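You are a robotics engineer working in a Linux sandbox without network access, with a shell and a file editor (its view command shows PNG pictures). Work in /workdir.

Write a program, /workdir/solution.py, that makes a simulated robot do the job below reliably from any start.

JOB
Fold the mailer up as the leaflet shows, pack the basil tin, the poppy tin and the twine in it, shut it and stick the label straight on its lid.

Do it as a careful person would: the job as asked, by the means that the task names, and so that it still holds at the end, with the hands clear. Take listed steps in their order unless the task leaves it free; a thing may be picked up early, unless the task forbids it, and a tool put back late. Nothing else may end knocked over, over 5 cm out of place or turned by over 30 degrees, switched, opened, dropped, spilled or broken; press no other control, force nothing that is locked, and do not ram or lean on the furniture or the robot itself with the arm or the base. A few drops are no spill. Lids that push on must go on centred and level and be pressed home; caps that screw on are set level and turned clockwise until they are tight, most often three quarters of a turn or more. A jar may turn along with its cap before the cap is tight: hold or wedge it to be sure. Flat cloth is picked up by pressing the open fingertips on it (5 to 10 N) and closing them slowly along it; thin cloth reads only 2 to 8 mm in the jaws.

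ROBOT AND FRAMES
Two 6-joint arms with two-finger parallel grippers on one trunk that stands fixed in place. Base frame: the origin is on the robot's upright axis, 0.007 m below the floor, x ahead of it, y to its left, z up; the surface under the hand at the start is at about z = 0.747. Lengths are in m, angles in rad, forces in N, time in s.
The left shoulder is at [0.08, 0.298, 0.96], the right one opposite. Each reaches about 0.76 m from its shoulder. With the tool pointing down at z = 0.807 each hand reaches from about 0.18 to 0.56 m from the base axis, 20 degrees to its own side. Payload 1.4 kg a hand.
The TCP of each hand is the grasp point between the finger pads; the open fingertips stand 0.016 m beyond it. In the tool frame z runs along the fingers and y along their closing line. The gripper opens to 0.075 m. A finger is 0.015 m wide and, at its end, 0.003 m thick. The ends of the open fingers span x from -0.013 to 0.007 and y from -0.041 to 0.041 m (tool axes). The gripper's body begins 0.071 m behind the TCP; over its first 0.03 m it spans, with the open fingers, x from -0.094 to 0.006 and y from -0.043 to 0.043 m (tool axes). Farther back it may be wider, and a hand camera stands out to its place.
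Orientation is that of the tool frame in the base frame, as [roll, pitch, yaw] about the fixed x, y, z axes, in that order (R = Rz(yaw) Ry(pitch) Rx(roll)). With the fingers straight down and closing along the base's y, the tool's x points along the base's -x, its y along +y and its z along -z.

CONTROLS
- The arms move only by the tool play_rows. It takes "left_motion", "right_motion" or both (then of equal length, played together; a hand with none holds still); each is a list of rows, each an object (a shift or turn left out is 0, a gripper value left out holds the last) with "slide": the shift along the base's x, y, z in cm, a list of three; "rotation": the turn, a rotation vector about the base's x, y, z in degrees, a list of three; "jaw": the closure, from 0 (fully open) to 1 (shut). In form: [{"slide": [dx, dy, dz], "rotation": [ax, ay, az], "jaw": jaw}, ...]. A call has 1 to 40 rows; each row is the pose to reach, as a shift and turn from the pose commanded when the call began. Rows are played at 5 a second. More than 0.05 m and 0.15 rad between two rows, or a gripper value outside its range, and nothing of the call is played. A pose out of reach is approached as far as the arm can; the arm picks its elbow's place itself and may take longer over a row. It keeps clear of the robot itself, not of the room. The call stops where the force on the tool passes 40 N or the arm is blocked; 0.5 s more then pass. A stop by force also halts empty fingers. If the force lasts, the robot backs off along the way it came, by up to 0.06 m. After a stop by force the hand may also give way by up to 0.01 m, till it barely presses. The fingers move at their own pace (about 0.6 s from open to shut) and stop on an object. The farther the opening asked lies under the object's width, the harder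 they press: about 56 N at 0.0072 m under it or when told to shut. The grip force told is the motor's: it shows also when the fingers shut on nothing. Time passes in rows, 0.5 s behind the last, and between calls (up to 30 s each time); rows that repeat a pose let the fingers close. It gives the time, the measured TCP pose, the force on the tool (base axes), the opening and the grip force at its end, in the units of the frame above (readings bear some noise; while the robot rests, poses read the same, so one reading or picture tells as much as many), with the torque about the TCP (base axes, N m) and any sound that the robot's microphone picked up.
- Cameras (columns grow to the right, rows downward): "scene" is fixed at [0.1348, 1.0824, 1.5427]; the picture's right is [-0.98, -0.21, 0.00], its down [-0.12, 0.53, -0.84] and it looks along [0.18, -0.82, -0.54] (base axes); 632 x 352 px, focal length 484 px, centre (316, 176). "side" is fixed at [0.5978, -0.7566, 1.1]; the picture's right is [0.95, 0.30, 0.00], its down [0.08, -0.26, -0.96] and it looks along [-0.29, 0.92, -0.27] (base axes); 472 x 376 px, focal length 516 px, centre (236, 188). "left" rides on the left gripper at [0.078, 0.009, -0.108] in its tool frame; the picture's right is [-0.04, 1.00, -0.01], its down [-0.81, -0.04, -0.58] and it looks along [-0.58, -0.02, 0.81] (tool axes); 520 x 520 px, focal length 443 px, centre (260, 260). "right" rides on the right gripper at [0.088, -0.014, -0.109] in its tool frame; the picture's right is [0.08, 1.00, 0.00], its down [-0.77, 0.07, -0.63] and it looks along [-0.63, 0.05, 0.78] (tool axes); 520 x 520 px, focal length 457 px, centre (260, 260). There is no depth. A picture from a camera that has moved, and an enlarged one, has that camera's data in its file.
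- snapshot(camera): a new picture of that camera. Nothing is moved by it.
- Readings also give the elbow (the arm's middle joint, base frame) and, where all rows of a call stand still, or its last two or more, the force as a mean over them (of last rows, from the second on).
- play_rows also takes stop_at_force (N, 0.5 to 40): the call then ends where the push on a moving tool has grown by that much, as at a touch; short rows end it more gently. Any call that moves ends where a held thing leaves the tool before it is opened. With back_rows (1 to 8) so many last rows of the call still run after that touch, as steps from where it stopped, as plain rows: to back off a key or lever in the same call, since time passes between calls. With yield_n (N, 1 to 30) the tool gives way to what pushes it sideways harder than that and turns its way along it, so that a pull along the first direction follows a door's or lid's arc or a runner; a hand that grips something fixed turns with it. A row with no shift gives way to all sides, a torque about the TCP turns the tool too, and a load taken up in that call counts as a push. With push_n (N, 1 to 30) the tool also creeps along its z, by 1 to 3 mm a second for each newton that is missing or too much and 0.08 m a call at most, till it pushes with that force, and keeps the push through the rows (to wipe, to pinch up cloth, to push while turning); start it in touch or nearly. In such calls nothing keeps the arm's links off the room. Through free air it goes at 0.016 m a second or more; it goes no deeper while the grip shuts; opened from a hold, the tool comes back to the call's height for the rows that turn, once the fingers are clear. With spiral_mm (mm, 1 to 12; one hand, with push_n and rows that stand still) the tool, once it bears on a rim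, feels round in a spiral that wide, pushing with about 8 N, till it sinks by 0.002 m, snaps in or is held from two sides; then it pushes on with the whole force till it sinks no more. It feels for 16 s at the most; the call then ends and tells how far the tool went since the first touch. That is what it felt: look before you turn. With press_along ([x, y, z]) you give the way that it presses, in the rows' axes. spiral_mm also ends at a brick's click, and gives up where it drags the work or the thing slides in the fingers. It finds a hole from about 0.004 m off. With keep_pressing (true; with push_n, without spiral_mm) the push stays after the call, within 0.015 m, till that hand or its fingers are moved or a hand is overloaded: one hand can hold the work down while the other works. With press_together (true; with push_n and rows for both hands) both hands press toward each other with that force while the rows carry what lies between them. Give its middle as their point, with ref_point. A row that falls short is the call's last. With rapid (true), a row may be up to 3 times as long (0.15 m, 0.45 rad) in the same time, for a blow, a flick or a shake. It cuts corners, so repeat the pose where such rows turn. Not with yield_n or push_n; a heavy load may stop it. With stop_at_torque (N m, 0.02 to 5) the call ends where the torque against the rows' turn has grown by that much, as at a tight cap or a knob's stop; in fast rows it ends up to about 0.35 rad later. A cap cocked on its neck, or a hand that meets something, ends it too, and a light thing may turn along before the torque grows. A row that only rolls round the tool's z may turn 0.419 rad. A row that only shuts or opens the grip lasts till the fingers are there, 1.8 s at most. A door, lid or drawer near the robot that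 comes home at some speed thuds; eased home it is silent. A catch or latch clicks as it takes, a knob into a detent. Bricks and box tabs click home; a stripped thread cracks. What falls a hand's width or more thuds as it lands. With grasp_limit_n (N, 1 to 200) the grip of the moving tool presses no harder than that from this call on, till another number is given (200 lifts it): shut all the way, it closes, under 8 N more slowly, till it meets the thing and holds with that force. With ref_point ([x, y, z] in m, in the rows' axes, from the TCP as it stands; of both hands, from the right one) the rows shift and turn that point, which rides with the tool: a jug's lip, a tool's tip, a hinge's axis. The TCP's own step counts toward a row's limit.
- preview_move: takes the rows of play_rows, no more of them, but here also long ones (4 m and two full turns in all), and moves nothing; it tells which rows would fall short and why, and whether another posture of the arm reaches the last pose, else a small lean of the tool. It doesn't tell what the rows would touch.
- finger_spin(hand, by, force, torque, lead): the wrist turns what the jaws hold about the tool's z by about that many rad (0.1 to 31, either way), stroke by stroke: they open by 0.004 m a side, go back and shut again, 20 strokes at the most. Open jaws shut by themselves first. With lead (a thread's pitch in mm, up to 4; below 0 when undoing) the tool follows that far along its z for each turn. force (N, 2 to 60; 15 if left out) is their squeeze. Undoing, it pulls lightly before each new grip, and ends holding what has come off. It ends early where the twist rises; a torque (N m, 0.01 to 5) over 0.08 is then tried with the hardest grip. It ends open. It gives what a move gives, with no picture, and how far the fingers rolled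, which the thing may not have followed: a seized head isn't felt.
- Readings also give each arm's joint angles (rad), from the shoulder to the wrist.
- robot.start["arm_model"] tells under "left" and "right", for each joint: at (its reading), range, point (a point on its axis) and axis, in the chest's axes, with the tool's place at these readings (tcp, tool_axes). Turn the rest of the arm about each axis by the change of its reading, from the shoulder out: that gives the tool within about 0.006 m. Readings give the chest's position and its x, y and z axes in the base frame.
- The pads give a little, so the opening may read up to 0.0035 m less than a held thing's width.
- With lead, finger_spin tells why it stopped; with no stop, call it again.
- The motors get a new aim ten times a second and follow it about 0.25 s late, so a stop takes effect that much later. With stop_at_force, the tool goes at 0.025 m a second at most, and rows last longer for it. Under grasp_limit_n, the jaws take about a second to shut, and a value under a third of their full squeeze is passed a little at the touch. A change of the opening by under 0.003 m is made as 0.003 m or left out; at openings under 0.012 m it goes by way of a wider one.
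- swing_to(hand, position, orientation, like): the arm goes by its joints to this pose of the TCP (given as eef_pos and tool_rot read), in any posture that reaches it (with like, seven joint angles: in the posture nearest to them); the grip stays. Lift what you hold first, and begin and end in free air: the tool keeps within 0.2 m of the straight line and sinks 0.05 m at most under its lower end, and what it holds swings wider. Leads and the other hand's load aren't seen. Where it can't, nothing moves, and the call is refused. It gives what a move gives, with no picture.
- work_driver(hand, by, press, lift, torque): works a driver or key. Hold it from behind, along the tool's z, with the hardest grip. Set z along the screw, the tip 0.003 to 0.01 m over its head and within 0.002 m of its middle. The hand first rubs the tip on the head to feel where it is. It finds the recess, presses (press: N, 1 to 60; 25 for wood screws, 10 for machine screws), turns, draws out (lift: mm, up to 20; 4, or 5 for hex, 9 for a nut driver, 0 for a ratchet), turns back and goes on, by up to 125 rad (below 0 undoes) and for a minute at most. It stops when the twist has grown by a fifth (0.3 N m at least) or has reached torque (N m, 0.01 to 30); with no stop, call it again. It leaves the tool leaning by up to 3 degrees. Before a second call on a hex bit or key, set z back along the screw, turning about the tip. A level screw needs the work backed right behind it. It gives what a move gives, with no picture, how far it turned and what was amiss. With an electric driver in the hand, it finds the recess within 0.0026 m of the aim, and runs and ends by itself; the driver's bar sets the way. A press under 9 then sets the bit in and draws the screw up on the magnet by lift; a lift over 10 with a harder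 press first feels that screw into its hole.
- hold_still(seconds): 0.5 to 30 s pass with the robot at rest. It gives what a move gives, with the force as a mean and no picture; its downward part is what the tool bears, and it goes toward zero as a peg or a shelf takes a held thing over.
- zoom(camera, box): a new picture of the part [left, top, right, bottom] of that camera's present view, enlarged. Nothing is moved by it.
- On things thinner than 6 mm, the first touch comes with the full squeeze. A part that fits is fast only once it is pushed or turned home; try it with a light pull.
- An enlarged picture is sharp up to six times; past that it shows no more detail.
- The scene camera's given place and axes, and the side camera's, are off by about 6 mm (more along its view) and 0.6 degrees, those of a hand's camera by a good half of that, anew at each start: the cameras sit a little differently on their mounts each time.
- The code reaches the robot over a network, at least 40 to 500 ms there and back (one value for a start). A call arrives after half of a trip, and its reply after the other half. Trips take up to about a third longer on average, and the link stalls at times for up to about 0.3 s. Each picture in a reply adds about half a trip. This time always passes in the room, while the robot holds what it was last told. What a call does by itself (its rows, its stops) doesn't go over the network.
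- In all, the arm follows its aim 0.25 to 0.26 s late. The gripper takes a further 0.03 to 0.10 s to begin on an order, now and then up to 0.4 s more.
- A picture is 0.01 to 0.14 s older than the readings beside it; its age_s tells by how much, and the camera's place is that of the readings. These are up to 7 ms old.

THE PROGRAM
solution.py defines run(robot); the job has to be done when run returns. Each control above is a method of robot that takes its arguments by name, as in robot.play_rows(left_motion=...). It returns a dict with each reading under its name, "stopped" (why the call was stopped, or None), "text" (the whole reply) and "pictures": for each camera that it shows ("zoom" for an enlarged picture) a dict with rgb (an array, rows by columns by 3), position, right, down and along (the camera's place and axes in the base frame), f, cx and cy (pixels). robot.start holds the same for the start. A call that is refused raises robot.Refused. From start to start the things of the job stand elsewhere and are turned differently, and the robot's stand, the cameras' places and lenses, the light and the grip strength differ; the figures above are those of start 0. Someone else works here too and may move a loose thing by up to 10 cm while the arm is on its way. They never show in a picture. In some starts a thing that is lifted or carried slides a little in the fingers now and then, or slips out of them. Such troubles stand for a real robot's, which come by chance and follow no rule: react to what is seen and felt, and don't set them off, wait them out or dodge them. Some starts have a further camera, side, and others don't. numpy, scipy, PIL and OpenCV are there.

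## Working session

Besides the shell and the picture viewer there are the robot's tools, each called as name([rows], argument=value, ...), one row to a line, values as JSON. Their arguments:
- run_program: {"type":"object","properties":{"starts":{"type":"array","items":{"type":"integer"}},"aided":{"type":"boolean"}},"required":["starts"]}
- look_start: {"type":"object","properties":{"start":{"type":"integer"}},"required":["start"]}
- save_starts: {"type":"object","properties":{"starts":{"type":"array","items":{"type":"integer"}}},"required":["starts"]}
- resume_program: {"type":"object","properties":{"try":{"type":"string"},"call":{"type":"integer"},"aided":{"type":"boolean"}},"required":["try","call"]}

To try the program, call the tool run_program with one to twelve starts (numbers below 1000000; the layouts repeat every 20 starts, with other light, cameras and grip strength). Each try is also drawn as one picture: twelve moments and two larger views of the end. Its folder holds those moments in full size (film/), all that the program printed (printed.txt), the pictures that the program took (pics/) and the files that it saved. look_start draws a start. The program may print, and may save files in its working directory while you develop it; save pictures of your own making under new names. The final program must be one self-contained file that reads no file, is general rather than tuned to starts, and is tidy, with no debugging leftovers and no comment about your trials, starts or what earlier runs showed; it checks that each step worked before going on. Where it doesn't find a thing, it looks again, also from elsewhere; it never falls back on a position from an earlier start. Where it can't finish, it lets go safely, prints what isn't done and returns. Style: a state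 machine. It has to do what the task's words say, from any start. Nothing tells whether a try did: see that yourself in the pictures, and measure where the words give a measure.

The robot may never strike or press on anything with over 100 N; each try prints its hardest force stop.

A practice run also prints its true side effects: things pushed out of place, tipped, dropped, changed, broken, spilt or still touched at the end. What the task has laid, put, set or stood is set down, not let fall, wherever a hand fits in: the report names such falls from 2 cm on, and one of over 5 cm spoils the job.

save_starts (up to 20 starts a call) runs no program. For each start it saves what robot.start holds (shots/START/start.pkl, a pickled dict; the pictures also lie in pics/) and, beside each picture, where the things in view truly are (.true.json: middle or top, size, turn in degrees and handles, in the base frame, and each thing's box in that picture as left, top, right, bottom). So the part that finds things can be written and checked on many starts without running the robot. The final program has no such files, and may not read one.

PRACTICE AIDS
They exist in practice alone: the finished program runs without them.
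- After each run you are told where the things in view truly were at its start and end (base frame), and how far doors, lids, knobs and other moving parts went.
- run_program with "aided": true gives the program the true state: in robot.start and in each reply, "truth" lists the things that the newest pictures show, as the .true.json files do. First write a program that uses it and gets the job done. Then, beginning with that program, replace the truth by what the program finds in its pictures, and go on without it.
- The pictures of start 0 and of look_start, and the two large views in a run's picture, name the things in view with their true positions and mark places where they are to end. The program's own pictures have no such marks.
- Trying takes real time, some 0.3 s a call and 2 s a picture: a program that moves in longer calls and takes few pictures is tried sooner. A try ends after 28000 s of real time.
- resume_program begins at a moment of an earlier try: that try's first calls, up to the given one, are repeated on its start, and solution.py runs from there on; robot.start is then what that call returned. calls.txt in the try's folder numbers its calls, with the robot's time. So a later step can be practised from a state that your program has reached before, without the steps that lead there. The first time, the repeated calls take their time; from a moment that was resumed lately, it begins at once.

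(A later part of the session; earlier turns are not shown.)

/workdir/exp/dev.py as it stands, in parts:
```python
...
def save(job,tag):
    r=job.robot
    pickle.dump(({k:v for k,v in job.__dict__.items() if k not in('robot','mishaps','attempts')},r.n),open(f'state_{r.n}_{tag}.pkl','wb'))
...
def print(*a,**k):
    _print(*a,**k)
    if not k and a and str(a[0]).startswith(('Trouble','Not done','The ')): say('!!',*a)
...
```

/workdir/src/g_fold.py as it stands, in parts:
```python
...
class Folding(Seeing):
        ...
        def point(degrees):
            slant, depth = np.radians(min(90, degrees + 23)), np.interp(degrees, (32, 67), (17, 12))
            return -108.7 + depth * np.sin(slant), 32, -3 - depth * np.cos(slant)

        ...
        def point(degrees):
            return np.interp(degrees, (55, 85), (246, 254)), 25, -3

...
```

```bash
cd /workdir; cat src/i_main.py; cat exp/dev.py
```

```text
# ------------------------------------------------------- the state machine

# The room that the left hand needs beside the mailer.
LEFT_ROOM = np.array([(-120, 0, 0), (-120, 255, 0), (-35, 293, 0), (35, 293, 0), (270, 243, 0), (270, 0, 0)])
# Where the mailer is to lie for each part of the work: how far ahead, at how far left of its middle, and how it is
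# turned, the best values first; and the right border of the room that has to be free of the feeder.
STATIONS = {"flat": ([320], 0, (5, 2, 8, 0), [(68, -268), (68, -170), (225, -155), (280, -95), (280, 0)]),
            "front": ([390], 0, (3, 0, -3, -6, -9),
                      [(68, -268), (68, -165), (110, -160), (175, -150), (235, -95), (235, 0)]),
            "back": ([350], 0, (6, 4), [(45, -380), (45, -285), (72, -275), (72, -170), (225, -155), (225, 0)]),
            "right ears": ([368], -130, (0, -3, -6, -9, -12), [(92, -378), (92, -245), (142, -245), (142, 0)]),
            "left ears": ([368], 130, (0, 3, -3), [(70, -268), (70, -165), (130, -160), (130, 0)]),
            "left side": ([404, 394], 100, (0, -3, -6, -9), [(70, -240), (70, -165), (110, -160), (110, 0)]),
            "right side": ([398, 390, 382], -100, range(0, -13, -2), [(70, -390), (70, -160), (110, -160), (110, 0)]),
            "box": ([385], 0, [0], [(85, -190), (85, 0)])}


class Step(Enum):
    FIND = "finding the things"
    CLEAR = "making room beside the blank"
    SQUARE = "laying the blank square"
    LIFT = "lifting the lid off the table"
    FRONT = "raising the front wall"
    BACK = "raising the back wall"
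    RIGHT_EARS = "folding the right ears in"
    LEFT_EARS = "folding the left ears in"
    LEFT_SIDE = "closing the left side"
    RIGHT_SIDE = "closing the right side"
    BASIL = "packing the basil tin"
    POPPY = "packing the poppy tin"
    TWINE = "packing the twine"
    WING = "folding the lid's right wing in"
    FLAP = "folding the lid's left wing and its flap in"
    SHUT = "shutting the lid"
    HOME = "pressing the lid home"
    LABEL = "sticking the label on"
    RUB = "pressing the label down"
    DONE = "done"


class Job(Packing):
    def __init__(self, robot):
        super().__init__(robot)
        self.stations, self.attempts, self.mishaps = None, Counter(), (Trouble, robot.Refused, ValueError, LookupError)
        self.squared = self.wing_folded = self.labelled = self.rubbed = False
        self.lid_rise = np.inf

    def choose_stations(self):
        """Puts each station as near to the table's middle as the feeder allows."""
        _, y, z = self.mailer[:3, 3]
        feeder = apply(self.feeder, surface([(-43, -30), (-20, -60), (100, -60), (100, 60), (-20, 60), (-43, 30)], 6))

        def nearest(name, aheads, left, turns, border):
            options = []
            for ahead, side, yaw in product(aheads, range(-15, 221, 5), turns):
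                station = pose((ahead + left * np.sin(np.radians(yaw)), side, z), rot(Z, yaw))
                cost = 12 * within([(-130, 0), (-130, border[0][1]), *border], apply(inv(station), feeder)).sum()
                cost += abs(side - np.clip(y, -15, 10)) + 6 * abs(yaw - turns[0]) + 2 * (aheads[0] - ahead)
                if name.endswith("side"):
                    holder = self.right if left > 0 else self.left
                    lifted, _ = Site(station, holder)(swung("back", 88, LID_POINT + 65 * X), LID_FORK)
                    cost += 400 * max(0, 0.25 - holder.margin(lifted))
                options.append((cost, station))
            return min(options, key=lambda option: option[0])[1]

        self.stations = {name: nearest(name, *needs) for name, needs in STATIONS.items()}
        # At the front wall the right wrist comes near to the trunk.
        tip, _ = Site(self.stations["front"], self.right)((-95, 32, 10), lean(32, 8, Y))
        wrist = self.right.chain.frames(self.right.joints_for(tip))[1][-3]
        self.stations["front"][0, 3] += max(0, 185 - wrist[0])
        # At the back wall the left camera comes near to the stand.
        tip, _ = Site(self.stations["back"], self.left)(swung("back", 143, HOOK_POINT), HOOK)
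        self.stations["back"][0, 3] += max(0, 26 - self.left.stand_room(self.left.joints_for(tip)))

    def find(self, attempt):
        self.find_things(attempt)
        self.choose_stations()

    def zones(self):
        """Outlines on the table that the blank and the left hand will pass over."""
        card = np.vstack([apply(mailer, BLANK_RIM[0][::10]) for mailer in (self.mailer, self.stations["flat"])])
        return [card] + [apply(station, LEFT_ROOM) for station in self.stations.values()]

    def in_the_way(self):
        names = [name for name, good in self.goods.items() if zone_distance(self.zones(), good.top) < good.radius]
        return sorted(names, key=lambda name: -self.best_grip(name, self.foot(name), (20, 45))[0])

    def square(self, attempt):
        self.bring(self.stations["flat"])
        for arm in self.arms:
            self.travel(self.other(arm), self.rest(self.other(arm)))
            self.calibrate(arm, CALIBRATION_VIEWS[1:])
        self.squared = True

    def front_up(self):
        """Whether the front wall has been folded so far over that it stands upright, which bends its ears outward."""
        ears = (self.folds["left front ear"] + self.folds["right front ear"]) / 2
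        return self.folds["front"] > 80 and (ears < -24 or self.attempts[Step.FRONT] > 3)

    def ears_in(self, side):
        return min(self.folds[side + " front ear"], self.folds[side + " back ear"]) >= EAR_IN

    def plan(self):
        """For each step: what does it, what shows that it is done, and how often it may be tried."""
        left, right, folds = self.left, self.right, self.folds
        return {
            Step.FIND: (self.find, lambda: self.stations, 3),
            Step.CLEAR: (lambda _: self.park(self.in_the_way()[0], self.zones()),
                         lambda: self.attempts[Step.CLEAR] > 6 or not self.in_the_way(), 8),
            Step.SQUARE: (self.square, lambda: self.squared, 5),
            Step.FRONT: (self.raise_front, self.front_up, 6),
            Step.LIFT: (self.lift_back, lambda: folds["back"] > 22, 12),
            Step.BACK: (self.raise_back, lambda: folds["back"] > 65, 4),
            Step.LEFT_EARS: (lambda _: self.fold_ears(left), lambda: self.ears_in("left"), 4),
            Step.RIGHT_EARS: (lambda _: self.fold_ears(right), lambda: self.ears_in("right"), 4),
            Step.LEFT_SIDE: (partial(self.close_side, left), lambda: "left inner" in self.fixed, 10),
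            Step.RIGHT_SIDE: (partial(self.close_side, right), lambda: "right inner" in self.fixed, 10),
            **{step: (lambda _, name=name: self.pack(name), partial(self.packed, name, self.attempts[step] < 5), 7)
               for step, name in zip((Step.BASIL, Step.POPPY, Step.TWINE), GOODS)},
            Step.WING: (self.bend_right_wing, lambda: self.wing_folded and folds["right wing"] > 60, 5),
            Step.FLAP: (self.bend_flap, lambda: folds["flap"] > FLAP_IN, 4),
            Step.SHUT: (self.shut_lid, lambda: folds["back"] + folds["lid"] > 174, 6),
            Step.HOME: (self.press_home, lambda: self.lid_rise < 5, 3),
            Step.LABEL: (self.stick_label, lambda: self.labelled, 3),
            Step.RUB: (self.rub_label, lambda: self.rubbed, 3),
        }

    def let_go(self):
        """Stops pressing, puts back what is carried, opens the fingers and draws them back."""
        for arm in self.arms:
            with suppress(*self.mishaps):
                if arm.carrying:
                    self.travel(arm, (pose(60 * Z) @ arm.taken_at, 0.0), 120)
                    self.move({arm: [arm.taken_at]}, 40)
            with suppress(*self.mishaps):
                arm.carrying = []
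                self.move({arm: [0 * Z, min(OPEN, arm.gap + 16)]})
                if self.gauge(arm)(arm.q, arm.gap) < 8:
                    self.move({arm: [arm.goal @ pose(-45 * Z)]})
        for arm in self.arms + self.arms[:1]:
            with suppress(*self.mishaps):
                self.travel(arm, self.rest(arm))

    def run(self, step=Step.FIND):
        steps, attempts = list(Step), self.attempts
        while step is not Step.DONE:
            act, done, limit = self.plan()[step]
            if done():
                step = steps[steps.index(step) + 1]
            elif attempts[step] == limit:
                print("Not done:", "; ".join(later.value for later in steps[steps.index(step):-1]))
                break
            else:
                self.checkpoint(step, attempts[step])
                try:
                    act(attempts[step])
                    if step is not Step.FIND and step is not Step.CLEAR:
                        self.survey()
                except self.mishaps as trouble:
                    print(f"Trouble in {step.value}: {trouble}")
                    self.let_go()
                    with suppress(*self.mishaps):
                        if self.stations:
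                            self.survey()
                attempts[step] += 1
        self.let_go()


def run(robot):
    Job(robot).run()


import pickle, os, time, sys, zlib, copy, traceback
np.set_printoptions(precision=1,suppress=True,linewidth=200)
FINE=1.5; STATE=None; GLANCE='^$'; VIEW=['scene',(0,0,70),400]; STOP=None; AID=('measure','spot_goods','spot_label','check_label'); LOG=[]; steps=None; DRY=False
def say(*a):
    with open('trace.txt','a') as f: print(*a,file=f)
class Spy:
    """development wrapper: counts calls, keeps truth"""
    def __init__(s,robot): s.r=robot; s.start=robot.start; s.Refused=robot.Refused; s.n=0; s.seen={}; s.t=0
    @property
    def truth(s): return list(s.seen.values())
    def __getattr__(s,name):
        def f(**k):
            r=getattr(s.r,name)(**k); s.n+=1; s.t=r.get('time',s.t)
            if s.n>2200: say('TOO MANY CALLS'); raise Halt
            if name in('zoom','snapshot'):
                s.seen.update({t['name']:t for t in r.get('truth') or []})
                if 'heard' in r['text']: say('  [%d]'%s.n,r['text'])
            else:
                s.seen={}; s.grip={h:r.get(h+'_grip_force',0) for h in('left','right')}
                extra=[l for l in r['text'].split('\n') if not l.startswith(('time','stops so','left_','right_','chest','left joints','right joints'))]
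                big=[(h[0],np.round(r[h+'_ft_force'])) for h in('left','right') if np.linalg.norm(r.get(h+'_ft_force',0))>33]
                if big: say('  [%d] force'%s.n,*big[0])
                extra=[l.replace('; the commanded pose is now the measured one','').replace('out of reach, approached as far as the arm can: ','') for l in extra]
                if extra: say('  [%d]'%s.n,extra)
            return r
        return f
def save(job,tag):
    r=job.robot
    pickle.dump(({k:v for k,v in job.__dict__.items() if k not in('robot','mishaps','attempts')},r.n),open(f'state_{r.n}_{tag}.pkl','wb'))
def restore(robot,path):
    d,n=pickle.load(open(path,'rb')); job=Job.__new__(Job); job.__dict__.update(d); job.robot=robot; job.mishaps=Trouble,robot.Refused; robot.n=n; job.attempts=Counter(); return job
for _c in (Arm,Chain,Picture,Good):
    _c.__module__='__main__'; setattr(sys.modules['__main__'],_c.__name__,_c)
def peek(job,cam,P,w):
    if cam not in job.robot.start['pictures'] and not STATE: cam='scene'
    if not hasattr(job,'_pk'): job._pk={}
    if cam in('left','right'):
        a=getattr(job,cam); p=job._pk[cam]=job._pk.get(cam) or job.look(a); p.pose=a.tip@a.mount@nudge(a.errors[a.MOUNT])
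    if cam not in job._pk: job._pk[cam]=Picture(job.robot.snapshot(camera=cam)['pictures'][cam])
    p=job._pk[cam]; P=apply(job.mailer,P); u=p.project(P); h=w*p.f/np.linalg.norm(P-p.pose[:3,3])/2
    job.robot.zoom(camera=cam,box=[int(v) for v in (*np.clip(u-h,0,p.size-10),*np.clip(u+h,10,p.size))])
TN={'front wall':'front','back wall':'back','lid':'lid','tuck flap':'flap'}
for _s in('left','right'): TN.update({_s+' front ear':_s+' front ear',_s+' back ear':_s+' back ear',_s+' outer wall':_s+' outer',_s+' wall top':_s+' top',_s+' inner wall':_s+' inner',_s+' lid wing':_s+' wing'})
CEN={'floor':(0,0,0),'front':(-81.3,0,0),'back':(81.7,0,0),'lid':(161.5,0,0)}
for _n,_s in(('left',1),('right',-1)):
    for _k,_v in{'front ear':(-80.2,123.5),'back ear':(80.1,123.5),'inner':(0,192.2),'outer':(0,131),'top':(0,161.9),'wing':(162.2,112.1)}.items(): CEN[f'{_n} {_k}']=(_v[0],_s*_v[1],0)
def true_state(T):
    folds={TN[t['name'][7:]]:t['now'] for t in T if t['name'][7:] in TN}; C={TN[t['name'][7:]]:t['centre'] for t in T if t['name'][7:] in TN}
    m=[t for t in T if t['name']=='mailer']
    for t in T if m else []:
        n=TN.get(t['name'][7:],''); wall=n.split()[1] if n.endswith('ear') else None
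        if wall and wall not in folds and not m[0]['tilt']:
            a=rot(Z,-m[0]['yaw']-90)@t['axis']*(1 if n[0]=='l' else -1); folds[wall]=np.degrees(np.arctan2(a[2]*(1 if wall=='back' else -1),a[0]))
    if not m: return None,folds
    C['floor']=m[0]['centre']; P=panel_poses(folds)
    def known(n): return n=='floor' or (n in folds and known(PANELS[n][0]))
    N=[n for n in C if known(n) and n in CEN]
    A=np.array([apply(P[n],CEN[n]) for n in N]); B=1000*np.array([C[n] for n in N]); yaw=np.radians(m[0]['yaw']+90)
    if len(N)>2:
        a=(A-A.mean(0))[:,:2]@[1,1j]; b=(B-B.mean(0))[:,:2]@[1,1j]; yaw=np.clip(np.angle((b*a.conj()).sum()),yaw-.009,yaw+.009)
    R=rotvec(yaw*Z); return pose(B.mean(0)-R@A.mean(0),R),folds

def abbr(k): return ''.join(w[0] for w in k.split()).upper()+('l' if k=='flap' else 'loor' if k=='floor' else '')
def log(job,kind,pictures,**k):
    def light(p): p=copy.copy(p); p.rgb=cv2.imencode('.png',p.rgb)[1]; return p
    def arm(a): a=copy.copy(a); a.sights=a.fingers=[]; return a
    with open('log.pkl','ab') as f: pickle.dump(dict(kind=kind,n=job.robot.n,step=job.step_name,pictures=[light(p) for p in pictures],arms=[arm(a) for a in job.arms],mailer=job.mailer,folds=dict(job.folds),goods=dict(job.goods),feeder=job.feeder,tie=getattr(job,'tie',None),truth=job.robot.truth,**k),f)
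def tell(job,tag):
    M,f=true_state(job.robot.truth)
    d=np.eye(4) if M is None else inv(job.mailer)@job.tie@M; shown=job.__dict__.setdefault('shown',{}); ch={k:v for k,v in f.items() if abs(v-shown.get(k,0))>FINE}; shown.update(ch)
    tilt=[t['tilt'] for t in job.robot.truth if t['name']=='mailer']
    say(' ',tag,'[%d]'%job.robot.n,'d',d[:3,3].round().astype(int),'%.1f'%yaw_of(d),'tilt%s'%tilt if tilt!=[0] else '',' '.join(abbr(k)+('=%.0f' if FINE>1 else '=%.1f')%v for k,v in ch.items()))
    return M,f
def trace(job,tag,cond=True):
    if cond: say('   ',tag)
def glance(job,tag):
    if re.search(GLANCE,job.step_name+' '+tag): peek(job,*VIEW); tell(job,tag)
class Halt(BaseException): pass
def checkpoint(job,step,attempt):
    job.step_name=step.name; save(job,step.name); say(f'{step.name} #{attempt} call {job.robot.n} t {job.robot.t:.0f}'); SEQ.append(step.name)
    if step.name==STOP or attempt>=TRIES.get(step.name,9): raise Halt
SEQ=[]; TRIES={}
DBG=[]
def fitted(job,pictures,m,ff,share,loose):
    log(job,'measure',pictures,measured=dict(job.measured),fixed=set(job.fixed),loose=loose,fit=(m,ff,share)); M,f=true_state(job.robot.truth)
    d=inv(job.mailer)@m; ch=' '.join(abbr(k)+'=%.0f'%v for k,v in ff.items() if abs(v-job.measured[k])>6)
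    s='  fit [%d] %.2f moved %.0f %.0f %.1f %s'%(job.robot.n,share,*d[:2,3],yaw_of(d),ch)
    if M is not None:
        d=inv(job.tie@M)@m; s+=' | err %.1f %.1f %.1f '%(*d[:2,3],yaw_of(d))+' '.join(f'{abbr(k)}={ff[k]:.0f}/{v:.0f}' for k,v in f.items() if abs(ff[k]-v)>(3 if k in('front','back') else 6))
    say(s)
_gi,_li=Job.goods_in,Job.label_in
def goods_in(job,p):
    log(job,'goods',[p]); F=_gi(job,p)
    T={t['name']:apply(job.tie,1000*vec(*t['centre'])) for t in job.robot.truth if t['name'] in GOODS}
    say('  goods [%d]'%job.robot.n,*[n[0]+str(g.top[:2].astype(int))+('err'+str((g.top-T[n])[:2].round().astype(int)) if n in T else '') for n,g in F.items()]); return F
def true_label(job):
    return next((job.tie@pose(1000*np.array(t['centre']),rot(Z,t['yaw']+90)) for t in job.robot.truth if t['name']=='label'),None)
def held(job,p,L,kind='held',**k):
    log(job,kind,[p],**k); T=true_label(job)
    say(' ',kind,'[%d]'%job.robot.n,None if L is None else '%s %.1f'%(L[:3,3].round(),yaw_of(L))+('' if T is None else ' err %s %.1f'%((L-T)[:3,3],yaw_of(L)-yaw_of(T))),'%.2f'%DBG[-1][1])
def label_in(job,p,guess=None):
    L=_li(job,p,guess); held(job,p,L,'label',guess=guess); return L
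Job.fitted,Job.goods_in,Job.label_in,Job.held=fitted,goods_in,label_in,held
_print=print
def print(*a,**k):
    _print(*a,**k)
    if not k and a and str(a[0]).startswith(('Trouble','Not done','The ')): say('!!',*a)
def finale(job):
    job.clear_view(); peek(job,'scene',(0,0,40),320); M,f=tell(job,'end'); L=true_label(job)
    if M is not None and L is not None: L=inv(job.tie@M)@L; print('label at',L[:3,3],'%.1f'%yaw_of(L))
_find=Job.find_mailer
def find_mailer(job):
    _find(job); job.z0=job.mailer[2,3]
    if job.robot.truth: job.tie=job.mailer@inv(true_state(job.robot.truth)[0])
Job.find_mailer,Job.trace,Job.glance,Job.checkpoint=find_mailer,trace,glance,checkpoint
_settle=Job.settle
def settle(job,*arms,**k):
    a=arms[0]; s0=a.short(); _settle(job,*arms,**k)
    if np.linalg.norm(a.short())>4.5: say('    unsettled [%d]'%job.robot.n,s0.round(),a.short().round(),'q',a.q,'lag',(1000*a.lag).round(),'F',a.force.round())
Job.settle=settle
def run(robot):
    global STATE
    if robot.start.get('time',9)<1: STATE=None
    if isinstance(STATE,dict): STATE=STATE[min(STATE,key=lambda t:abs(t-robot.start['time']))]
    job=restore(Spy(robot),STATE) if STATE else Job(Spy(robot))
    try: steps(job) if steps else job.run(Step[job.step_name] if STATE else Step.FIND) or finale(job)
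    except Halt: pass
    except Exception: print(traceback.format_exc()[-600:]); say(traceback.format_exc())
    print(' '.join(f'{k}{v if v>1 else ""}' for k,v in Counter(SEQ).items()))
```

```bash
cd /workdir; python3 - <<'E'
import glob,os
P=sorted(glob.glob('runs/108_start316/pics/*.png'),key=lambda p:int(os.path.basename(p).split('_')[0]))
P=[os.path.basename(p) for p in P if not os.path.basename(p).startswith('000')]
i=0;prev=0;out=[]
for l in open('runs/108_start316/calls.txt'):
    w=l.split()
    if not w[0].isdigit(): print(l); continue
    n,t,name=int(w[0]),float(w[1]),w[3]
    tag=''
    if name in('snapshot','zoom'): tag=P[i]; i+=1
    if 395<n<560: out.append(f"{n}:{name[:2]}{t-prev:.1f}"+(' <'+tag+'>\n' if 'right' in tag else ''))
    prev=t
print(' '.join(out))
E
cat tools/mtest.py | head -60; cat tools/logs.py | head -40; sed -n 1,400p src/e_site.py | grep -n "def \|heard" 
```

```text
396:ho1.4 397:sn0.2 398:sn0.2 <449_right.png>
 399:pl5.3 400:pl1.7 401:pl1.1 402:pl4.1 403:pl4.1 404:pl1.9 405:pl7.1 406:ho1.4 407:sn0.1 408:sn0.3 <460_right.png>
 409:pl8.4 410:pl2.1 411:pl7.2 412:ho1.3 413:sn0.2 414:sn0.3 <466_right.png>
 415:pl5.5 416:pl3.3 417:pl3.5 418:pl2.9 419:pl1.8 420:pl2.8 421:pl2.0 422:pl1.9 423:pl1.5 424:pl0.9 425:pl1.7 426:pl1.5 427:pl2.0 428:pl2.7 429:pl2.8 430:pl3.3 431:pl3.7 432:ho1.4 433:sn0.1 434:sn0.3 <487_right.png>
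 435:pl6.6 436:pl0.8 437:pl3.1 438:ho1.4 439:sn0.2 440:sn0.2 <493_right.png>
 441:pl1.6 442:pl0.9 443:ho1.4 444:sn0.1 445:sn0.3 <498_right.png>
 446:pl5.1 447:pl1.7 448:pl1.1 449:pl3.4 450:pl6.8 451:pl1.6 452:pl7.1 453:ho1.4 454:sn0.2 455:sn0.2 <509_right.png>
 456:pl2.1 457:pl6.0 458:pl1.7 459:pl1.5 460:pl1.0 461:pl1.7 462:pl2.3 463:pl2.0 464:pl1.5 465:pl1.9 466:sw0.9 467:sw0.9 468:pl2.9 469:pl2.7 470:pl3.5 471:pl3.7 472:ho1.4 473:sn0.2 474:sn0.2 <529_right.png>
 475:pl5.8 476:pl1.0 477:pl3.1 478:ho1.4 479:sn0.1 480:sn0.3 <535_right.png>
 481:pl1.6 482:pl0.8 483:ho1.4 484:sn0.2 485:sn0.2 <540_right.png>
 486:pl3.9 487:pl4.3 488:pl1.7 489:pl2.7 490:pl1.3 491:pl3.7 492:pl2.7 493:ho1.4 494:sn0.1 495:sn0.3 <550_right.png>
 496:sn0.6 497:sn0.2 <552_right.png>
 498:pl3.2 499:pl4.5 500:pl1.6 501:pl2.6 502:pl1.2 503:pl3.8 504:pl2.7 505:ho1.4 506:sn0.2 507:sn0.3 <563_right.png>
 508:pl3.8 509:pl4.0 510:pl1.7 511:pl2.1 512:pl1.3 513:pl3.7 514:pl2.8 515:ho1.3 516:sn0.2 517:sn0.2 <573_right.png>
 518:pl3.9 519:pl3.9 520:pl1.8 521:pl1.9 522:pl1.3 523:pl4.0 524:pl2.7 525:ho1.4 526:sn0.1 527:sn0.3 <584_right.png>
 528:pl3.1 529:pl1.1 530:pl1.4 531:pl1.3 532:pl0.9 533:pl0.9 534:pl2.7 535:pl1.3 536:pl3.9 537:pl2.5 538:pl2.3 539:pl0.9 540:pl3.6 541:pl1.2 542:pl2.0 543:pl3.2 544:pl2.5 545:ho1.4 546:sn0.2 547:sn0.2 <604_right.png>
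 548:pl2.3 549:pl1.1 550:ho1.4 551:sn0.2 552:sn0.2 <609_right.png>
 553:pl6.6 554:pl1.7 555:pl1.1 556:pl4.1 557:pl4.5 558:pl2.5 559:pl7.1
exec(open('/workdir/tools/logs.py').read())
def draw(v,M,f,c=(255,0,255)):
    im=v.picture.rgb.copy(); im[v.free==0]//=2; fr=panel_frames(M,f); px,_,_,w,seen=v.rims(fr,RIM_POINTS+v.near_faces(fr)[RIM_PANELS])
    for p in px[seen]: cv2.circle(im,tuple((p*8).astype(int).tolist()),7,c,-1,cv2.LINE_AA,3)
    return im
ims=[];tags=[]
def fitted(j,pictures,m,ff,share,loose):
    M,f=true_state(j.robot.truth); tilt=max([t['tilt'] for t in j.robot.truth if t['name']=='mailer']+[0]); f['floor']=tilt
    d=np.eye(4) if M is None or tilt>5 else inv(j.tie@M)@m
    bad=' '.join(f'{abbr(k)}={ff[k]:.0f}/{v:.0f}' for k,v in f.items() if abs(ff[k]-v)>(6 if k in('front','back','floor') else 30 if k.endswith(('top','inner')) or k=='lid' and v>85 else 12))
    j.count+=1
    if M is not None and tilt<=5 and share>.55: open(os.environ.get('OUT','/tmp/stat'),'a').write('%s %s %d %.1f %.1f %.2f %.1f %.2f\n'%(r,j.step,j.n,*d[:2,3],yaw_of(d),ff['front']-f.get('front',np.nan),share))
    if bad or share<.6 or np.abs(d[:2,3]).max()>6.5 or only: _print(r[4:],j.step,j.n,'%.2f(%.2f)'%(share,j.fit[2]),d[:2,3].round(),round(yaw_of(d),1),bad,flush=True)
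    if only: ims.extend(draw(CardView(p,j.arms),m,ff) for p in pictures); tags.extend([r[9:]+':%d'%j.n]*len(pictures))
Job.fitted=fitted
for r in sys.argv[1:]:
    r,*only=r.split(':'); j=Job.__new__(Job); j.robot=R(); j.count=0; t0=time.time()
    mine=dict.fromkeys(PANELS,0.); j.utmost=dict(mine); last=own=None
    for e in logs(r,'measure'):
        j.__dict__.update(e); j.robot.n=e['n']; j.robot.truth=e['truth']
        if 'fixed' not in e: j.fixed=set()
        j.folds={k:v if v!=e['measured'][k] or k in j.fixed else mine[k] for k,v in e['folds'].items()}; j.measured={k:j.folds[k] if k in j.fixed else mine[k] for k in mine}
        if last is not None and np.allclose(last,e['mailer']): j.mailer=own
        loose=e['loose'] if isinstance(e.get('loose'),(list,tuple,dict)) else j.unsettled()
        if only and str(e['n']) not in only:
            j.utmost.update({name: max(j.utmost[name], j.folds[name]) for name in j.unsettled()}); j.mailer,j.folds=e['fit'][:2]
        else: j.measure(e['pictures'],loose)
        mine=dict(j.folds); own=j.mailer; last=e['fit'][0] if e['fit'][2]>.4 else e['mailer']
    _print(r,j.count,'fits %.0f s'%(time.time()-t0),flush=True)
if ims: sheet(ims,min(4,len(ims)),400,tags=tags)
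exec(open('/workdir/tools/load.py').read()); exec(open('/workdir/exp/dev.py').read())
def logs(r,kind=None):
    f=open(f'/workdir/runs/{r}/log.pkl','rb')
    while 1:
        try: e=pickle.load(f)
        except EOFError: return
        if kind in(None,e['kind']):
            for p in e['pictures']: p.rgb=cv2.imdecode(p.rgb,1)
            e['run']=r; yield e
def sheet(images,cols,w,path='/workdir/v/a.png',tags=None):
    ims=[cv2.resize(i,(w,int(i.shape[0]*w/i.shape[1])),interpolation=cv2.INTER_AREA) for i in images]; h=max(i.shape[0] for i in ims)
    out=np.zeros((-(-len(ims)//cols)*h,cols*w,3),np.uint8)
    for k,i in enumerate(ims):
        i=np.ascontiguousarray(i if i.ndim==3 else np.dstack([i]*3))
        if tags: cv2.putText(i,str(tags[k]),(2,12),0,.4,(255,255,0))
        out[k//cols*h:k//cols*h+i.shape[0],k%cols*w:k%cols*w+w]=i
    cv2.imwrite(path,out[...,::-1])
class R: Refused=KeyError
6:    def __init__(self, frame, arm):
9:    def __call__(self, point, attitude, gap=0.0, finger=None):
15:    def force(self, *newtons):
19:def lean(ahead, inward, camera):
24:def bulge(attitude, way, length):
30:def bearing(degrees):
35:def feeder_distance(label, points):
42:def zone_distance(zones, point):
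48:def swung(panel, degrees, point):
56:    def __init__(self, top, radius):
59:    def distance(self, points):
66:    def __init__(self, robot):
73:    def table(self):
76:    def other(self, arm):
79:    def site(self, arm, offset=0 * Z):
82:    def rest(self, arm):
85:    def gauge(self, arm, *ignored):
96:        def room(q, gap):
104:    def ease(self, arm, waypoints, room):
109:    def travel(self, arm, waypoint, speed=200):
115:        def detours(tip):
139:    def look_from(self, arm, waypoint):
145:    def view(self, arm, point, distance, turned=0):
```

```bash
cd /workdir; P=runs/108_start316/pics; python3 - <<'E'
from PIL import Image
P='runs/108_start316/pics/'
ims=[Image.open(P+f'{n}_left.png').crop((170,70,400,260)).resize((782,646),Image.BICUBIC).point(lambda v:int(255*(v/255)**.7)) for n in (486,492,497,508)]
M=Image.new('RGB',(1564,1292))
for i,m in enumerate(ims): M.paste(m,(782*(i%2),646*(i//2)))
M.save('v/a.png')
E
```

```text
(no output)
```

View /workdir/v/a.png

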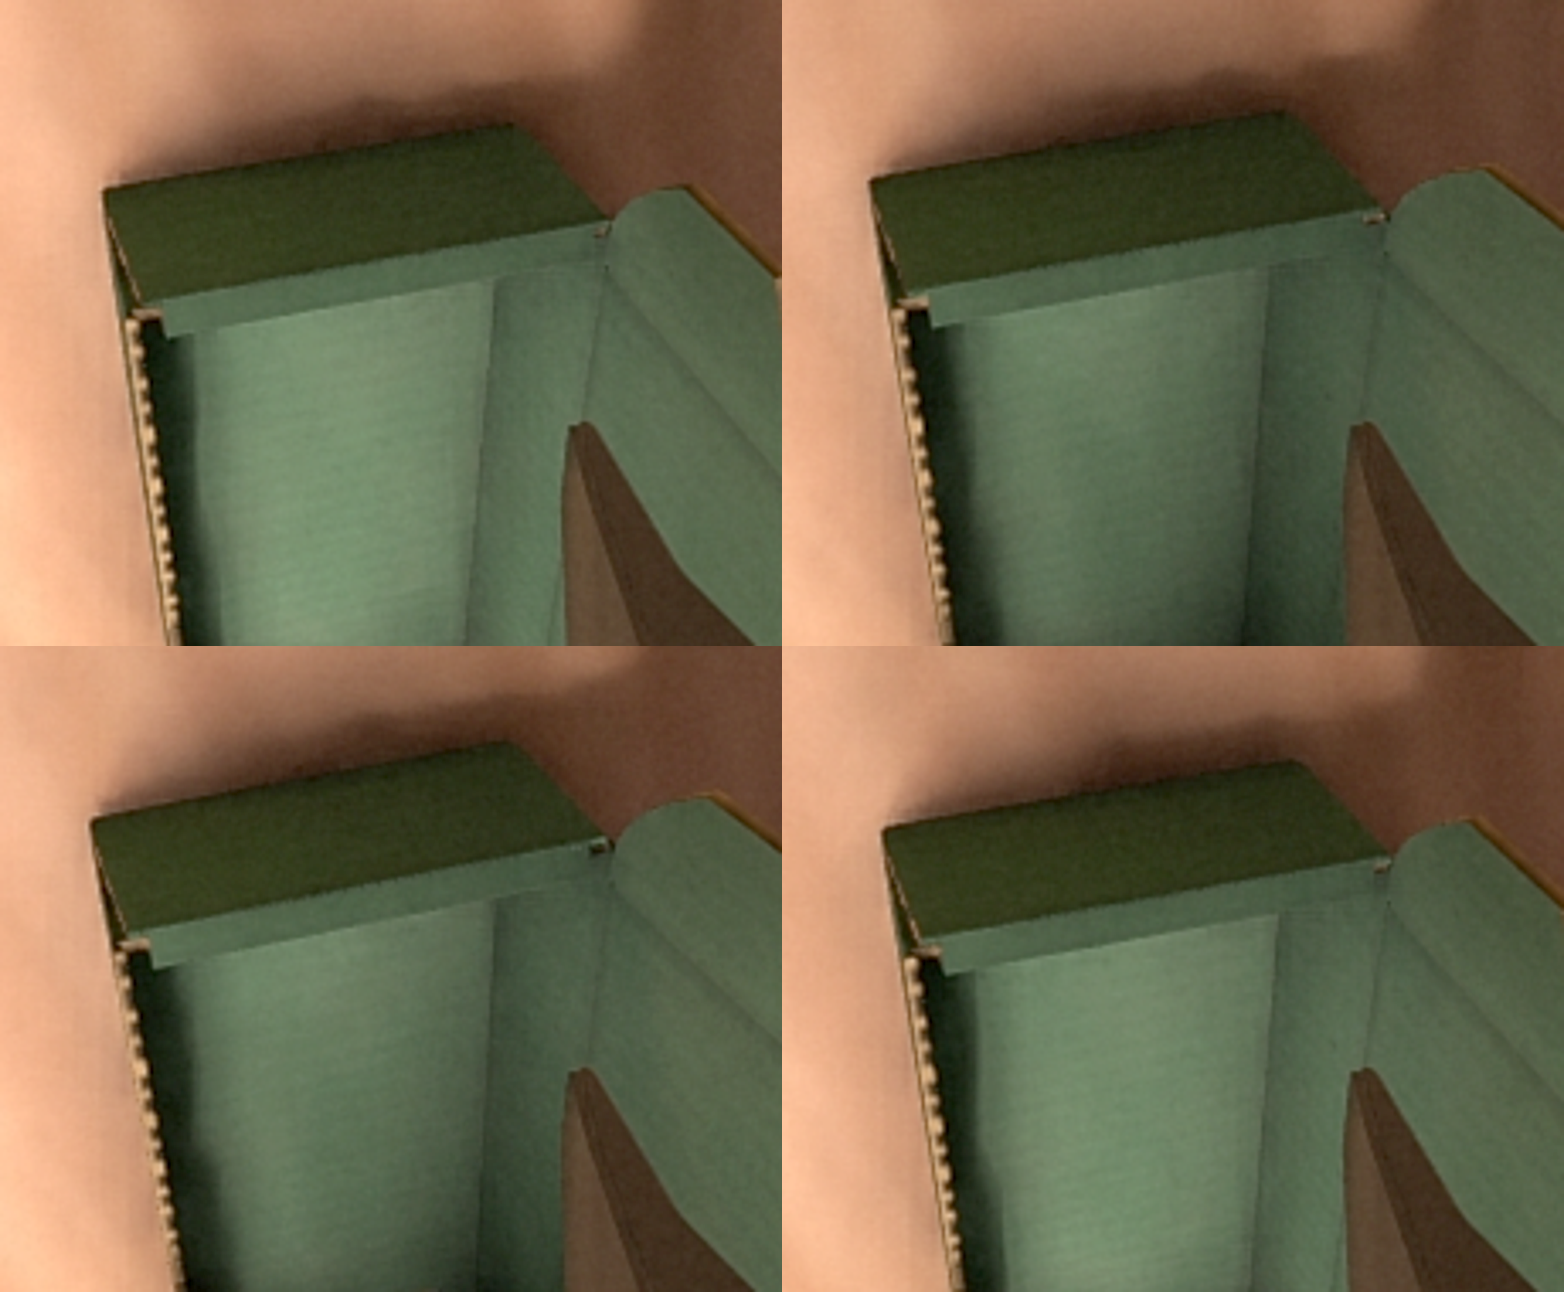

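```bash
cd /workdir; grep -n "swing_to" -B45 -A45 src/d_arm.py | sed -n 1,190p; sed -n 104,140p src/e_site.py
```

```text
213-        self.resting = False
214-
215-    def play(self, aims, **options):
216-        """Plays lists of (joint aim, gap), one for each arm that moves, as rows."""
217-        steps = [{arm: (arm.chain.forward(np.clip(q, arm.chain.low + 0.01, arm.chain.high - 0.01)), gap)
218-                  for arm, (q, gap) in zip(aims, step)} for step in zip(*aims.values())]
219-        hitches = 0
220-        while steps:
221-            rows = [{arm: (arm.aim, arm.gap_aim) for arm in aims}]
222-            for ends in steps:
223-                last = rows[-1]
224-                parts = 1 + int(max(max(np.divide(apart(last[arm][0], ends[arm][0]), (49, 0.147))) for arm in aims))
225-                rows += [{arm: (blend(last[arm][0], end, (k + 1) / parts), gap) for arm, (end, gap) in ends.items()}
226-                         for k in range(parts)]
227-            chunk, steps = rows[1:41], rows[41:]
228-            motions = {arm.side + "_motion": [
229-                {"slide": ((T[:3, 3] - arm.aim[:3, 3]) / 10).tolist(),
230-                 "rotation": np.degrees(rot_log(T[:3, :3] @ arm.aim[:3, :3].T)).tolist(),
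231-                 "jaw": float(np.clip(1 - gap / OPEN, 0, 1))}
232-                for T, gap in (row[arm] for row in chunk)] for arm in aims}
233-            reply = self.robot.play_rows(**motions, **options)
234-            ended = reply["stopped"] or re.search(rf"would meet|out of reach[^(]*\b{len(chunk)}\b", reply["text"])
235-            for arm in aims:
236-                arm.aim, arm.gap_aim = (arm.read_pose(reply), chunk[-1][arm][1]) if ended else chunk[-1][arm]
237-            self.note(reply)
238-            if ended:
239-                self.regain()
240-            passing = re.search(r"row (\d+)[^:\n]*: the (arm would meet|held thing left)", reply["text"])
241-            dropped = "left the tool" in reply["text"] and any(arm.carrying for arm in aims)
242-            stopped = dropped or reply["stopped"] and not passing
243-            if passing and not dropped and len(rows) > 2 and hitches < 6:
244-                hitches += 1
245-                steps = rows[int(passing[1]) + max(1, hitches - 1):] or rows[-1:]
246-            elif stopped or ended and any(apart(arm.read, chunk[-1][arm][0])[0] > 35 and not arm.push.any()
247-                                          for arm in aims):
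248-                for arm in aims:
249-                    arm.goal, arm.push, arm.turned = arm.tip, np.zeros(3), None
250-                    arm.carrying = [] if dropped else arm.carrying
251-                raise Trouble(f"a move was stopped: {reply['stopped']}") if stopped else OutOfReach("a move fell short")
252-
253-    def regain(self):
254-        """After a call that ended early the commanded poses are unknown; a swing to a given pose settles each."""
255-        for arm in self.arms:
256-            place, turn = arm.aim[:3, 3] / 1000, Rotation.from_matrix(arm.aim[:3, :3]).as_euler("xyz")
257-            try:
258:                self.note(self.robot.swing_to(hand=arm.side, position=place.tolist(), orientation=turn.tolist()))
259-            except self.robot.Refused:
260-                arm.aim = arm.read
261-
262-    def move(self, paths, speed=60.0, **options):
263-        """Moves one or both arms in step. A waypoint gives any of: fingertip pose, gap, force to push with."""
264-        aims = {arm: [] for arm in paths}
265-        last = {arm: [arm.gap_aim, arm.push, arm.goal] for arm in paths}
266-        turned = {arm: arm.q - arm.PLAY * arm.slack if arm.turned is None else arm.turned for arm in paths}
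267-        ways = {arm: arm.way for arm in paths}
268-        for step in zip(*paths.values()):
269-            ends, count = {arm: list(last[arm]) for arm in paths}, 1
270-            for arm, waypoint in zip(paths, step):
271-                for part in waypoint if isinstance(waypoint, tuple) else [waypoint]:
272-                    ends[arm][np.ndim(part)] = part
273-                (gap0, push0, T0), (gap, push, T) = last[arm], ends[arm]
274-                change = (*apart(T0, T), abs(gap - gap0), np.linalg.norm(push - push0))
275-                count = max(count, 1 + int(max(change / vec(speed / 5, min(0.13, speed / 500), 20, speed / 20))))
276-            for arm in paths:
277-                (gap0, push0, T0), (gap, push, T) = last[arm], ends[arm]
278-                for t in np.arange(1, count + 1) / count:
279-                    q = arm.joints_near(blend(T0, T, t))
280-                    moved = np.abs(q - turned[arm]) > 0.002
281-                    ways[arm] = np.where(moved, np.sign(q - turned[arm]), ways[arm])
282-                    turned[arm] = np.where(moved, q, turned[arm])
283-                    if T is T0:
284-                        strain = arm.bend(q) @ (push - push0)
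285-                        ways[arm] = np.where(np.abs(strain) > arm.friction, np.sign(strain), ways[arm])
286-                    aims[arm].append((arm.lead(q, ways[arm], push0 + t * (push - push0)), gap0 + t * (gap - gap0)))
287-            last = ends
288-        for arm in paths:
289-            (_, arm.push, arm.goal), arm.way, arm.turned = last[arm], ways[arm], turned[arm]
290-        self.play(aims, **options)
291-
292-    def settle(self, *arms, tolerance=1.2, tries=3):
293-        """Takes out what friction left of the last move; for hands in free air."""
294-        for _ in range(tries):
295-            aims = {}
296-            for arm in arms:
297-                stretched = arm.q[2] < 0.62
298-                if apart(arm.tip, arm.goal)[0] > tolerance + 6 * stretched and not arm.strained():
299-                    q = arm.joints_near(arm.goal)
300-                    short = q - (arm.q - arm.PLAY * arm.slack)
301-                    back = short * arm.way < -0.003
302-                    arm.way = np.where(back, -arm.way, arm.way)
303-                    aim = np.where(back, arm.lead(q, arm.way, arm.push), arm.q + arm.lag + short)
    def ease(self, arm, waypoints, room):
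        """The least room at these waypoints, with the joints' stops counted in; below zero they can't be used."""
        joints = [(arm.joints_for(tip), gap) for tip, gap in waypoints]
        return min(min(200 * (arm.chain.margin(q) - 0.05), room(q, gap)) for q, gap in joints)

    def travel(self, arm, waypoint, speed=200):
        """Takes a hand through free air, by the shortest of a few routes that keeps clear of everything."""
        (goal, gap), room = waypoint, self.gauge(arm)
        if np.allclose(goal, arm.goal) and gap == arm.gap_aim:
            return

        def detours(tip):
            ways = -70 * tip[:3, 2], 70 * Z, 150 * Z - 40 * X, vec(-20, 110 * arm.sign, 70)
            return [[]] + [[arm.joints_for(T)] for T in (pose(way) @ tip for way in ways) if arm.margin(T) > 0]

        ends = [arm.joints_near(arm.goal), arm.joints_near(goal)]
        middles = [[], [arm.joints_for(self.rest(arm)[0])]]
        routes = [np.array(ends[:1] + sum(stops, []) + ends[1:])
                  for stops in product(detours(arm.goal), middles, detours(goal))]
        first, last, best = room(ends[0], arm.gap), room(ends[1], gap), (-np.inf, None)
        for stops in sorted(routes, key=lambda route: np.abs(np.diff(route, axis=0)).sum()):
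            joints = np.vstack([np.linspace(a, b, 2 + int(np.abs((b - a) * (2, 2, 1.5, 1, 1, 1)).max() / 0.11))[1:]
                                for a, b in zip(stops, stops[1:])])
            gaps, steps = np.linspace(arm.gap_aim, gap, len(joints) + 1)[1:], np.arange(len(joints))
            wanted = np.minimum(first + 2 * steps, last + 2 * steps[::-1]).clip(max=20) - 2
            spare = min(room(q, g) - least for q, g, least in zip(joints, gaps, wanted))
            if spare > best[0] + 1:
                best = spare, [(arm.tip_at(q, 0, arm.errors), g) for q, g in zip(joints[:-1], gaps)]
            if spare >= 0:
                break
        self.trace(f'{arm.side} travel spare {best[0]:.0f} ends {first:.0f} {last:.0f}', best[0] < 0 or last < 2)
        if best[0] < -14:
            raise OutOfReach(f"the {arm.side} hand has no free way to {goal[:3, 3].round()}")
        self.move({arm: best[1] + [waypoint]}, speed)

    def look_from(self, arm, waypoint):
        """Takes a picture from this waypoint, or from as near to it as the hand gets."""
```

```bash
cd /workdir; for d in runs/10[678]_*; do echo -n "${d#runs/}:$(grep swing_to $d/calls.txt | awk '{printf "%s,",$1}') "; done; echo; grep -h "fit \[" runs/10[0-6]_*/trace.txt runs/09*/trace.txt | grep -E "[LR][IT]=[0-9]+/" | cut -c1-170 | head -40
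```

```text
106_start251:466,467,779,780, 106_start252:677,678, 106_start253:22,23,25,26,28,29,31,32,34,35,37,38,40,41,700,701, 106_start256:755,756, 106_start258:543,544, 106_start261:300,301,552,553,765,766, 106_start263:431,432,695,696, 106_start264:596,597, 106_start265:630,631, 106_start266:390,391,632,633, 106_start267:657,658,661,662, 106_start268:757,758, 107_start300:461,462,706,707, 107_start301:450,451,705,706,711,712, 107_start302:718,719, 107_start303: 107_start304:657,658, 107_start305:600,601, 107_start306: 107_start307:661,662, 107_start308:457,458,532,533,727,728, 107_start309:682,683, 107_start310:112,113,115,116,518,519,684,685, 107_start311:446,447,655,656,661,662, 108_start312:665,666, 108_start313:21,22,24,25,27,28,30,31,33,34,36,37,39,40,44,45,627,628, 108_start314: 108_start315:393,394,433,434,716,717, 108_start316:466,467, 108_start317:451,452,499,500,710,711, 108_start318: 108_start319:721,722, 108_start328:493,494, 108_start329: 108_start334:713,714, 108_start336:404,405,451,452, 
  fit [404] 0.95 moved 2 -4 -0.5  | err 1.9 -0.9 0.3 LT=82/88 LI=98/91
  fit [414] 0.95 moved 1 5 0.2  | err 1.2 -0.5 0.2 LT=82/88 LI=98/91
  fit [434] 0.92 moved 2 6 -0.0 RO=49 RT=89 RI=19 | err 0.6 -1.3 -0.8 LT=82/88 LI=98/91
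  fit [440] 0.94 moved 6 3 -0.8  | err 2.2 -0.5 0.4 RI=19/54 RT=88/56 LT=82/88 RFE=73/85 LI=98/91
  fit [445] 0.93 moved -0 0 0.1  | err 2.1 -0.1 0.5 RI=20/54 RT=88/56 LT=82/88 RFE=72/85 LI=98/91
  fit [455] 0.89 moved -3 2 0.1  | err 1.0 -0.8 0.2 LT=82/88 LI=98/91
  fit [474] 0.81 moved -1 2 -0.2 RO=91 | err 0.6 -1.0 -0.2 LT=82/88 LI=98/91
  fit [480] 0.88 moved 4 1 -0.8  | err 2.2 -0.8 0.3 LT=82/88 RT=93/70 RFE=73/90 RI=25/108 LI=98/91
  fit [485] 0.90 moved 0 1 0.1 RFE=88 | err 2.3 -0.1 0.4 LT=82/88 RT=93/70 RI=25/108 LI=98/91
  fit [493] 0.85 moved -1 -0 0.4  | err 1.0 -1.3 0.1 LT=82/88 LI=98/91
  fit [509] 0.85 moved -0 0 0.2 RT=82 RI=99 | err 0.7 -1.2 -0.2 LT=82/88 LI=98/91
  fit [529] 0.92 moved -0 1 -0.4 RO=49 RT=45 RI=75 | err 0.8 -0.1 -0.2 LT=82/88 LI=98/91
  fit [535] 0.93 moved 2 1 -0.3  | err 2.4 -0.6 0.1 RI=75/64 RT=45/55 LT=82/88 LI=98/91
  fit [540] 0.95 moved -0 0 0.0  | err 2.1 -0.3 0.1 RI=74/64 RT=47/55 LT=82/88 LI=98/91
  fit [548] 0.91 moved -1 -0 -0.0  | err 1.4 -1.0 -0.0 LT=82/88 LI=98/91
  fit [564] 0.86 moved -1 1 -0.3 RO=91 RT=82 RI=99 | err 0.7 -1.1 -0.2 LT=82/88 LI=98/91
  fit [578] 0.91 moved 1 0 0.0  | err 1.9 -0.5 -0.3 LT=82/88 LI=98/91
  fit [584] 0.95 moved 8 -1 -0.4  | err 3.1 -0.8 0.2 LT=82/88 LI=98/91
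  fit [617] 0.94 moved -2 -7 1.6  | err 3.2 -0.2 0.3 LT=82/88
  fit [653] 0.94 moved 0 0 -0.2  | err 3.6 -0.4 0.3 LT=82/88
  fit [687] 0.94 moved -0 0 0.1  | err 3.4 -0.4 0.4 LT=82/88
  fit [695] 0.93 moved 5 -0 -0.3  | err 1.8 -0.4 -0.1 LT=82/88 LI=98/91
  fit [701] 0.93 moved 2 -1 0.5  | err 1.6 -0.8 -0.1 LT=82/88 LI=98/91
  fit [716] 0.95 moved 3 4 0.1 RW=94 | err 3.4 -0.7 0.3 LT=82/88 LI=98/91
  fit [756] 0.94 moved 8 -6 1.2 Fl=83 LW=103 | err 3.7 -0.8 0.1 LT=82/88
  fit [761] 0.95 moved -1 0 0.1  | err 3.0 -0.5 0.2 LT=82/88 LI=98/92
  fit [794] 0.91 moved -2 -2 1.3 L=101 Fl=76 | err 1.7 -1.2 0.1 LT=82/88 LI=98/92
  fit [810] 0.97 moved 0 0 -0.0  | err 1.9 -0.8 0.0 LT=82/88 LI=98/92
  fit [831] 0.78 moved -2 -0 -0.6  | err 0.1 -0.9 -0.5 L=101/90 Fl=76/90 LT=82/88
  fit [838] 0.98 moved 0 0 -0.0  | err 0.2 -0.9 -0.6 L=102/90 Fl=76/90 LT=82/88
  fit [860] 0.96 moved -2 -2 1.0  | err 1.7 -1.4 0.1 LT=82/88 LI=98/92
  fit [876] 0.97 moved 0 0 -0.0  | err 1.6 -1.0 0.0 LT=82/88 LI=98/92
  fit [461] 0.96 moved 1 -0 0.3  | err 2.0 -0.2 -0.1 RT=81/89
  fit [493] 0.94 moved -2 -3 1.1  | err 1.9 0.3 -0.1 RT=82/89 RI=98/90
  fit [524] 0.95 moved -0 0 -0.1  | err 2.1 0.2 -0.1 RT=82/89
  fit [557] 0.96 moved 0 0 -0.0  | err 2.2 0.3 -0.1 RT=82/89 RI=98/90
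  fit [591] 0.96 moved 0 0 0.1  | err 2.4 0.4 0.0 RT=81/89 RI=98/90
  fit [614] 0.96 moved -2 -1 0.5 RW=94 | err 2.4 -0.1 0.0 RT=82/89
  fit [622] 0.96 moved 2 -0 0.4  | err 1.7 -0.2 0.5 RT=82/89 RI=98/90
  fit [654] 0.94 moved 9 4 0.0 Fl=85 LW=102 | err 3.1 -0.3 -0.0 RT=82/89
```

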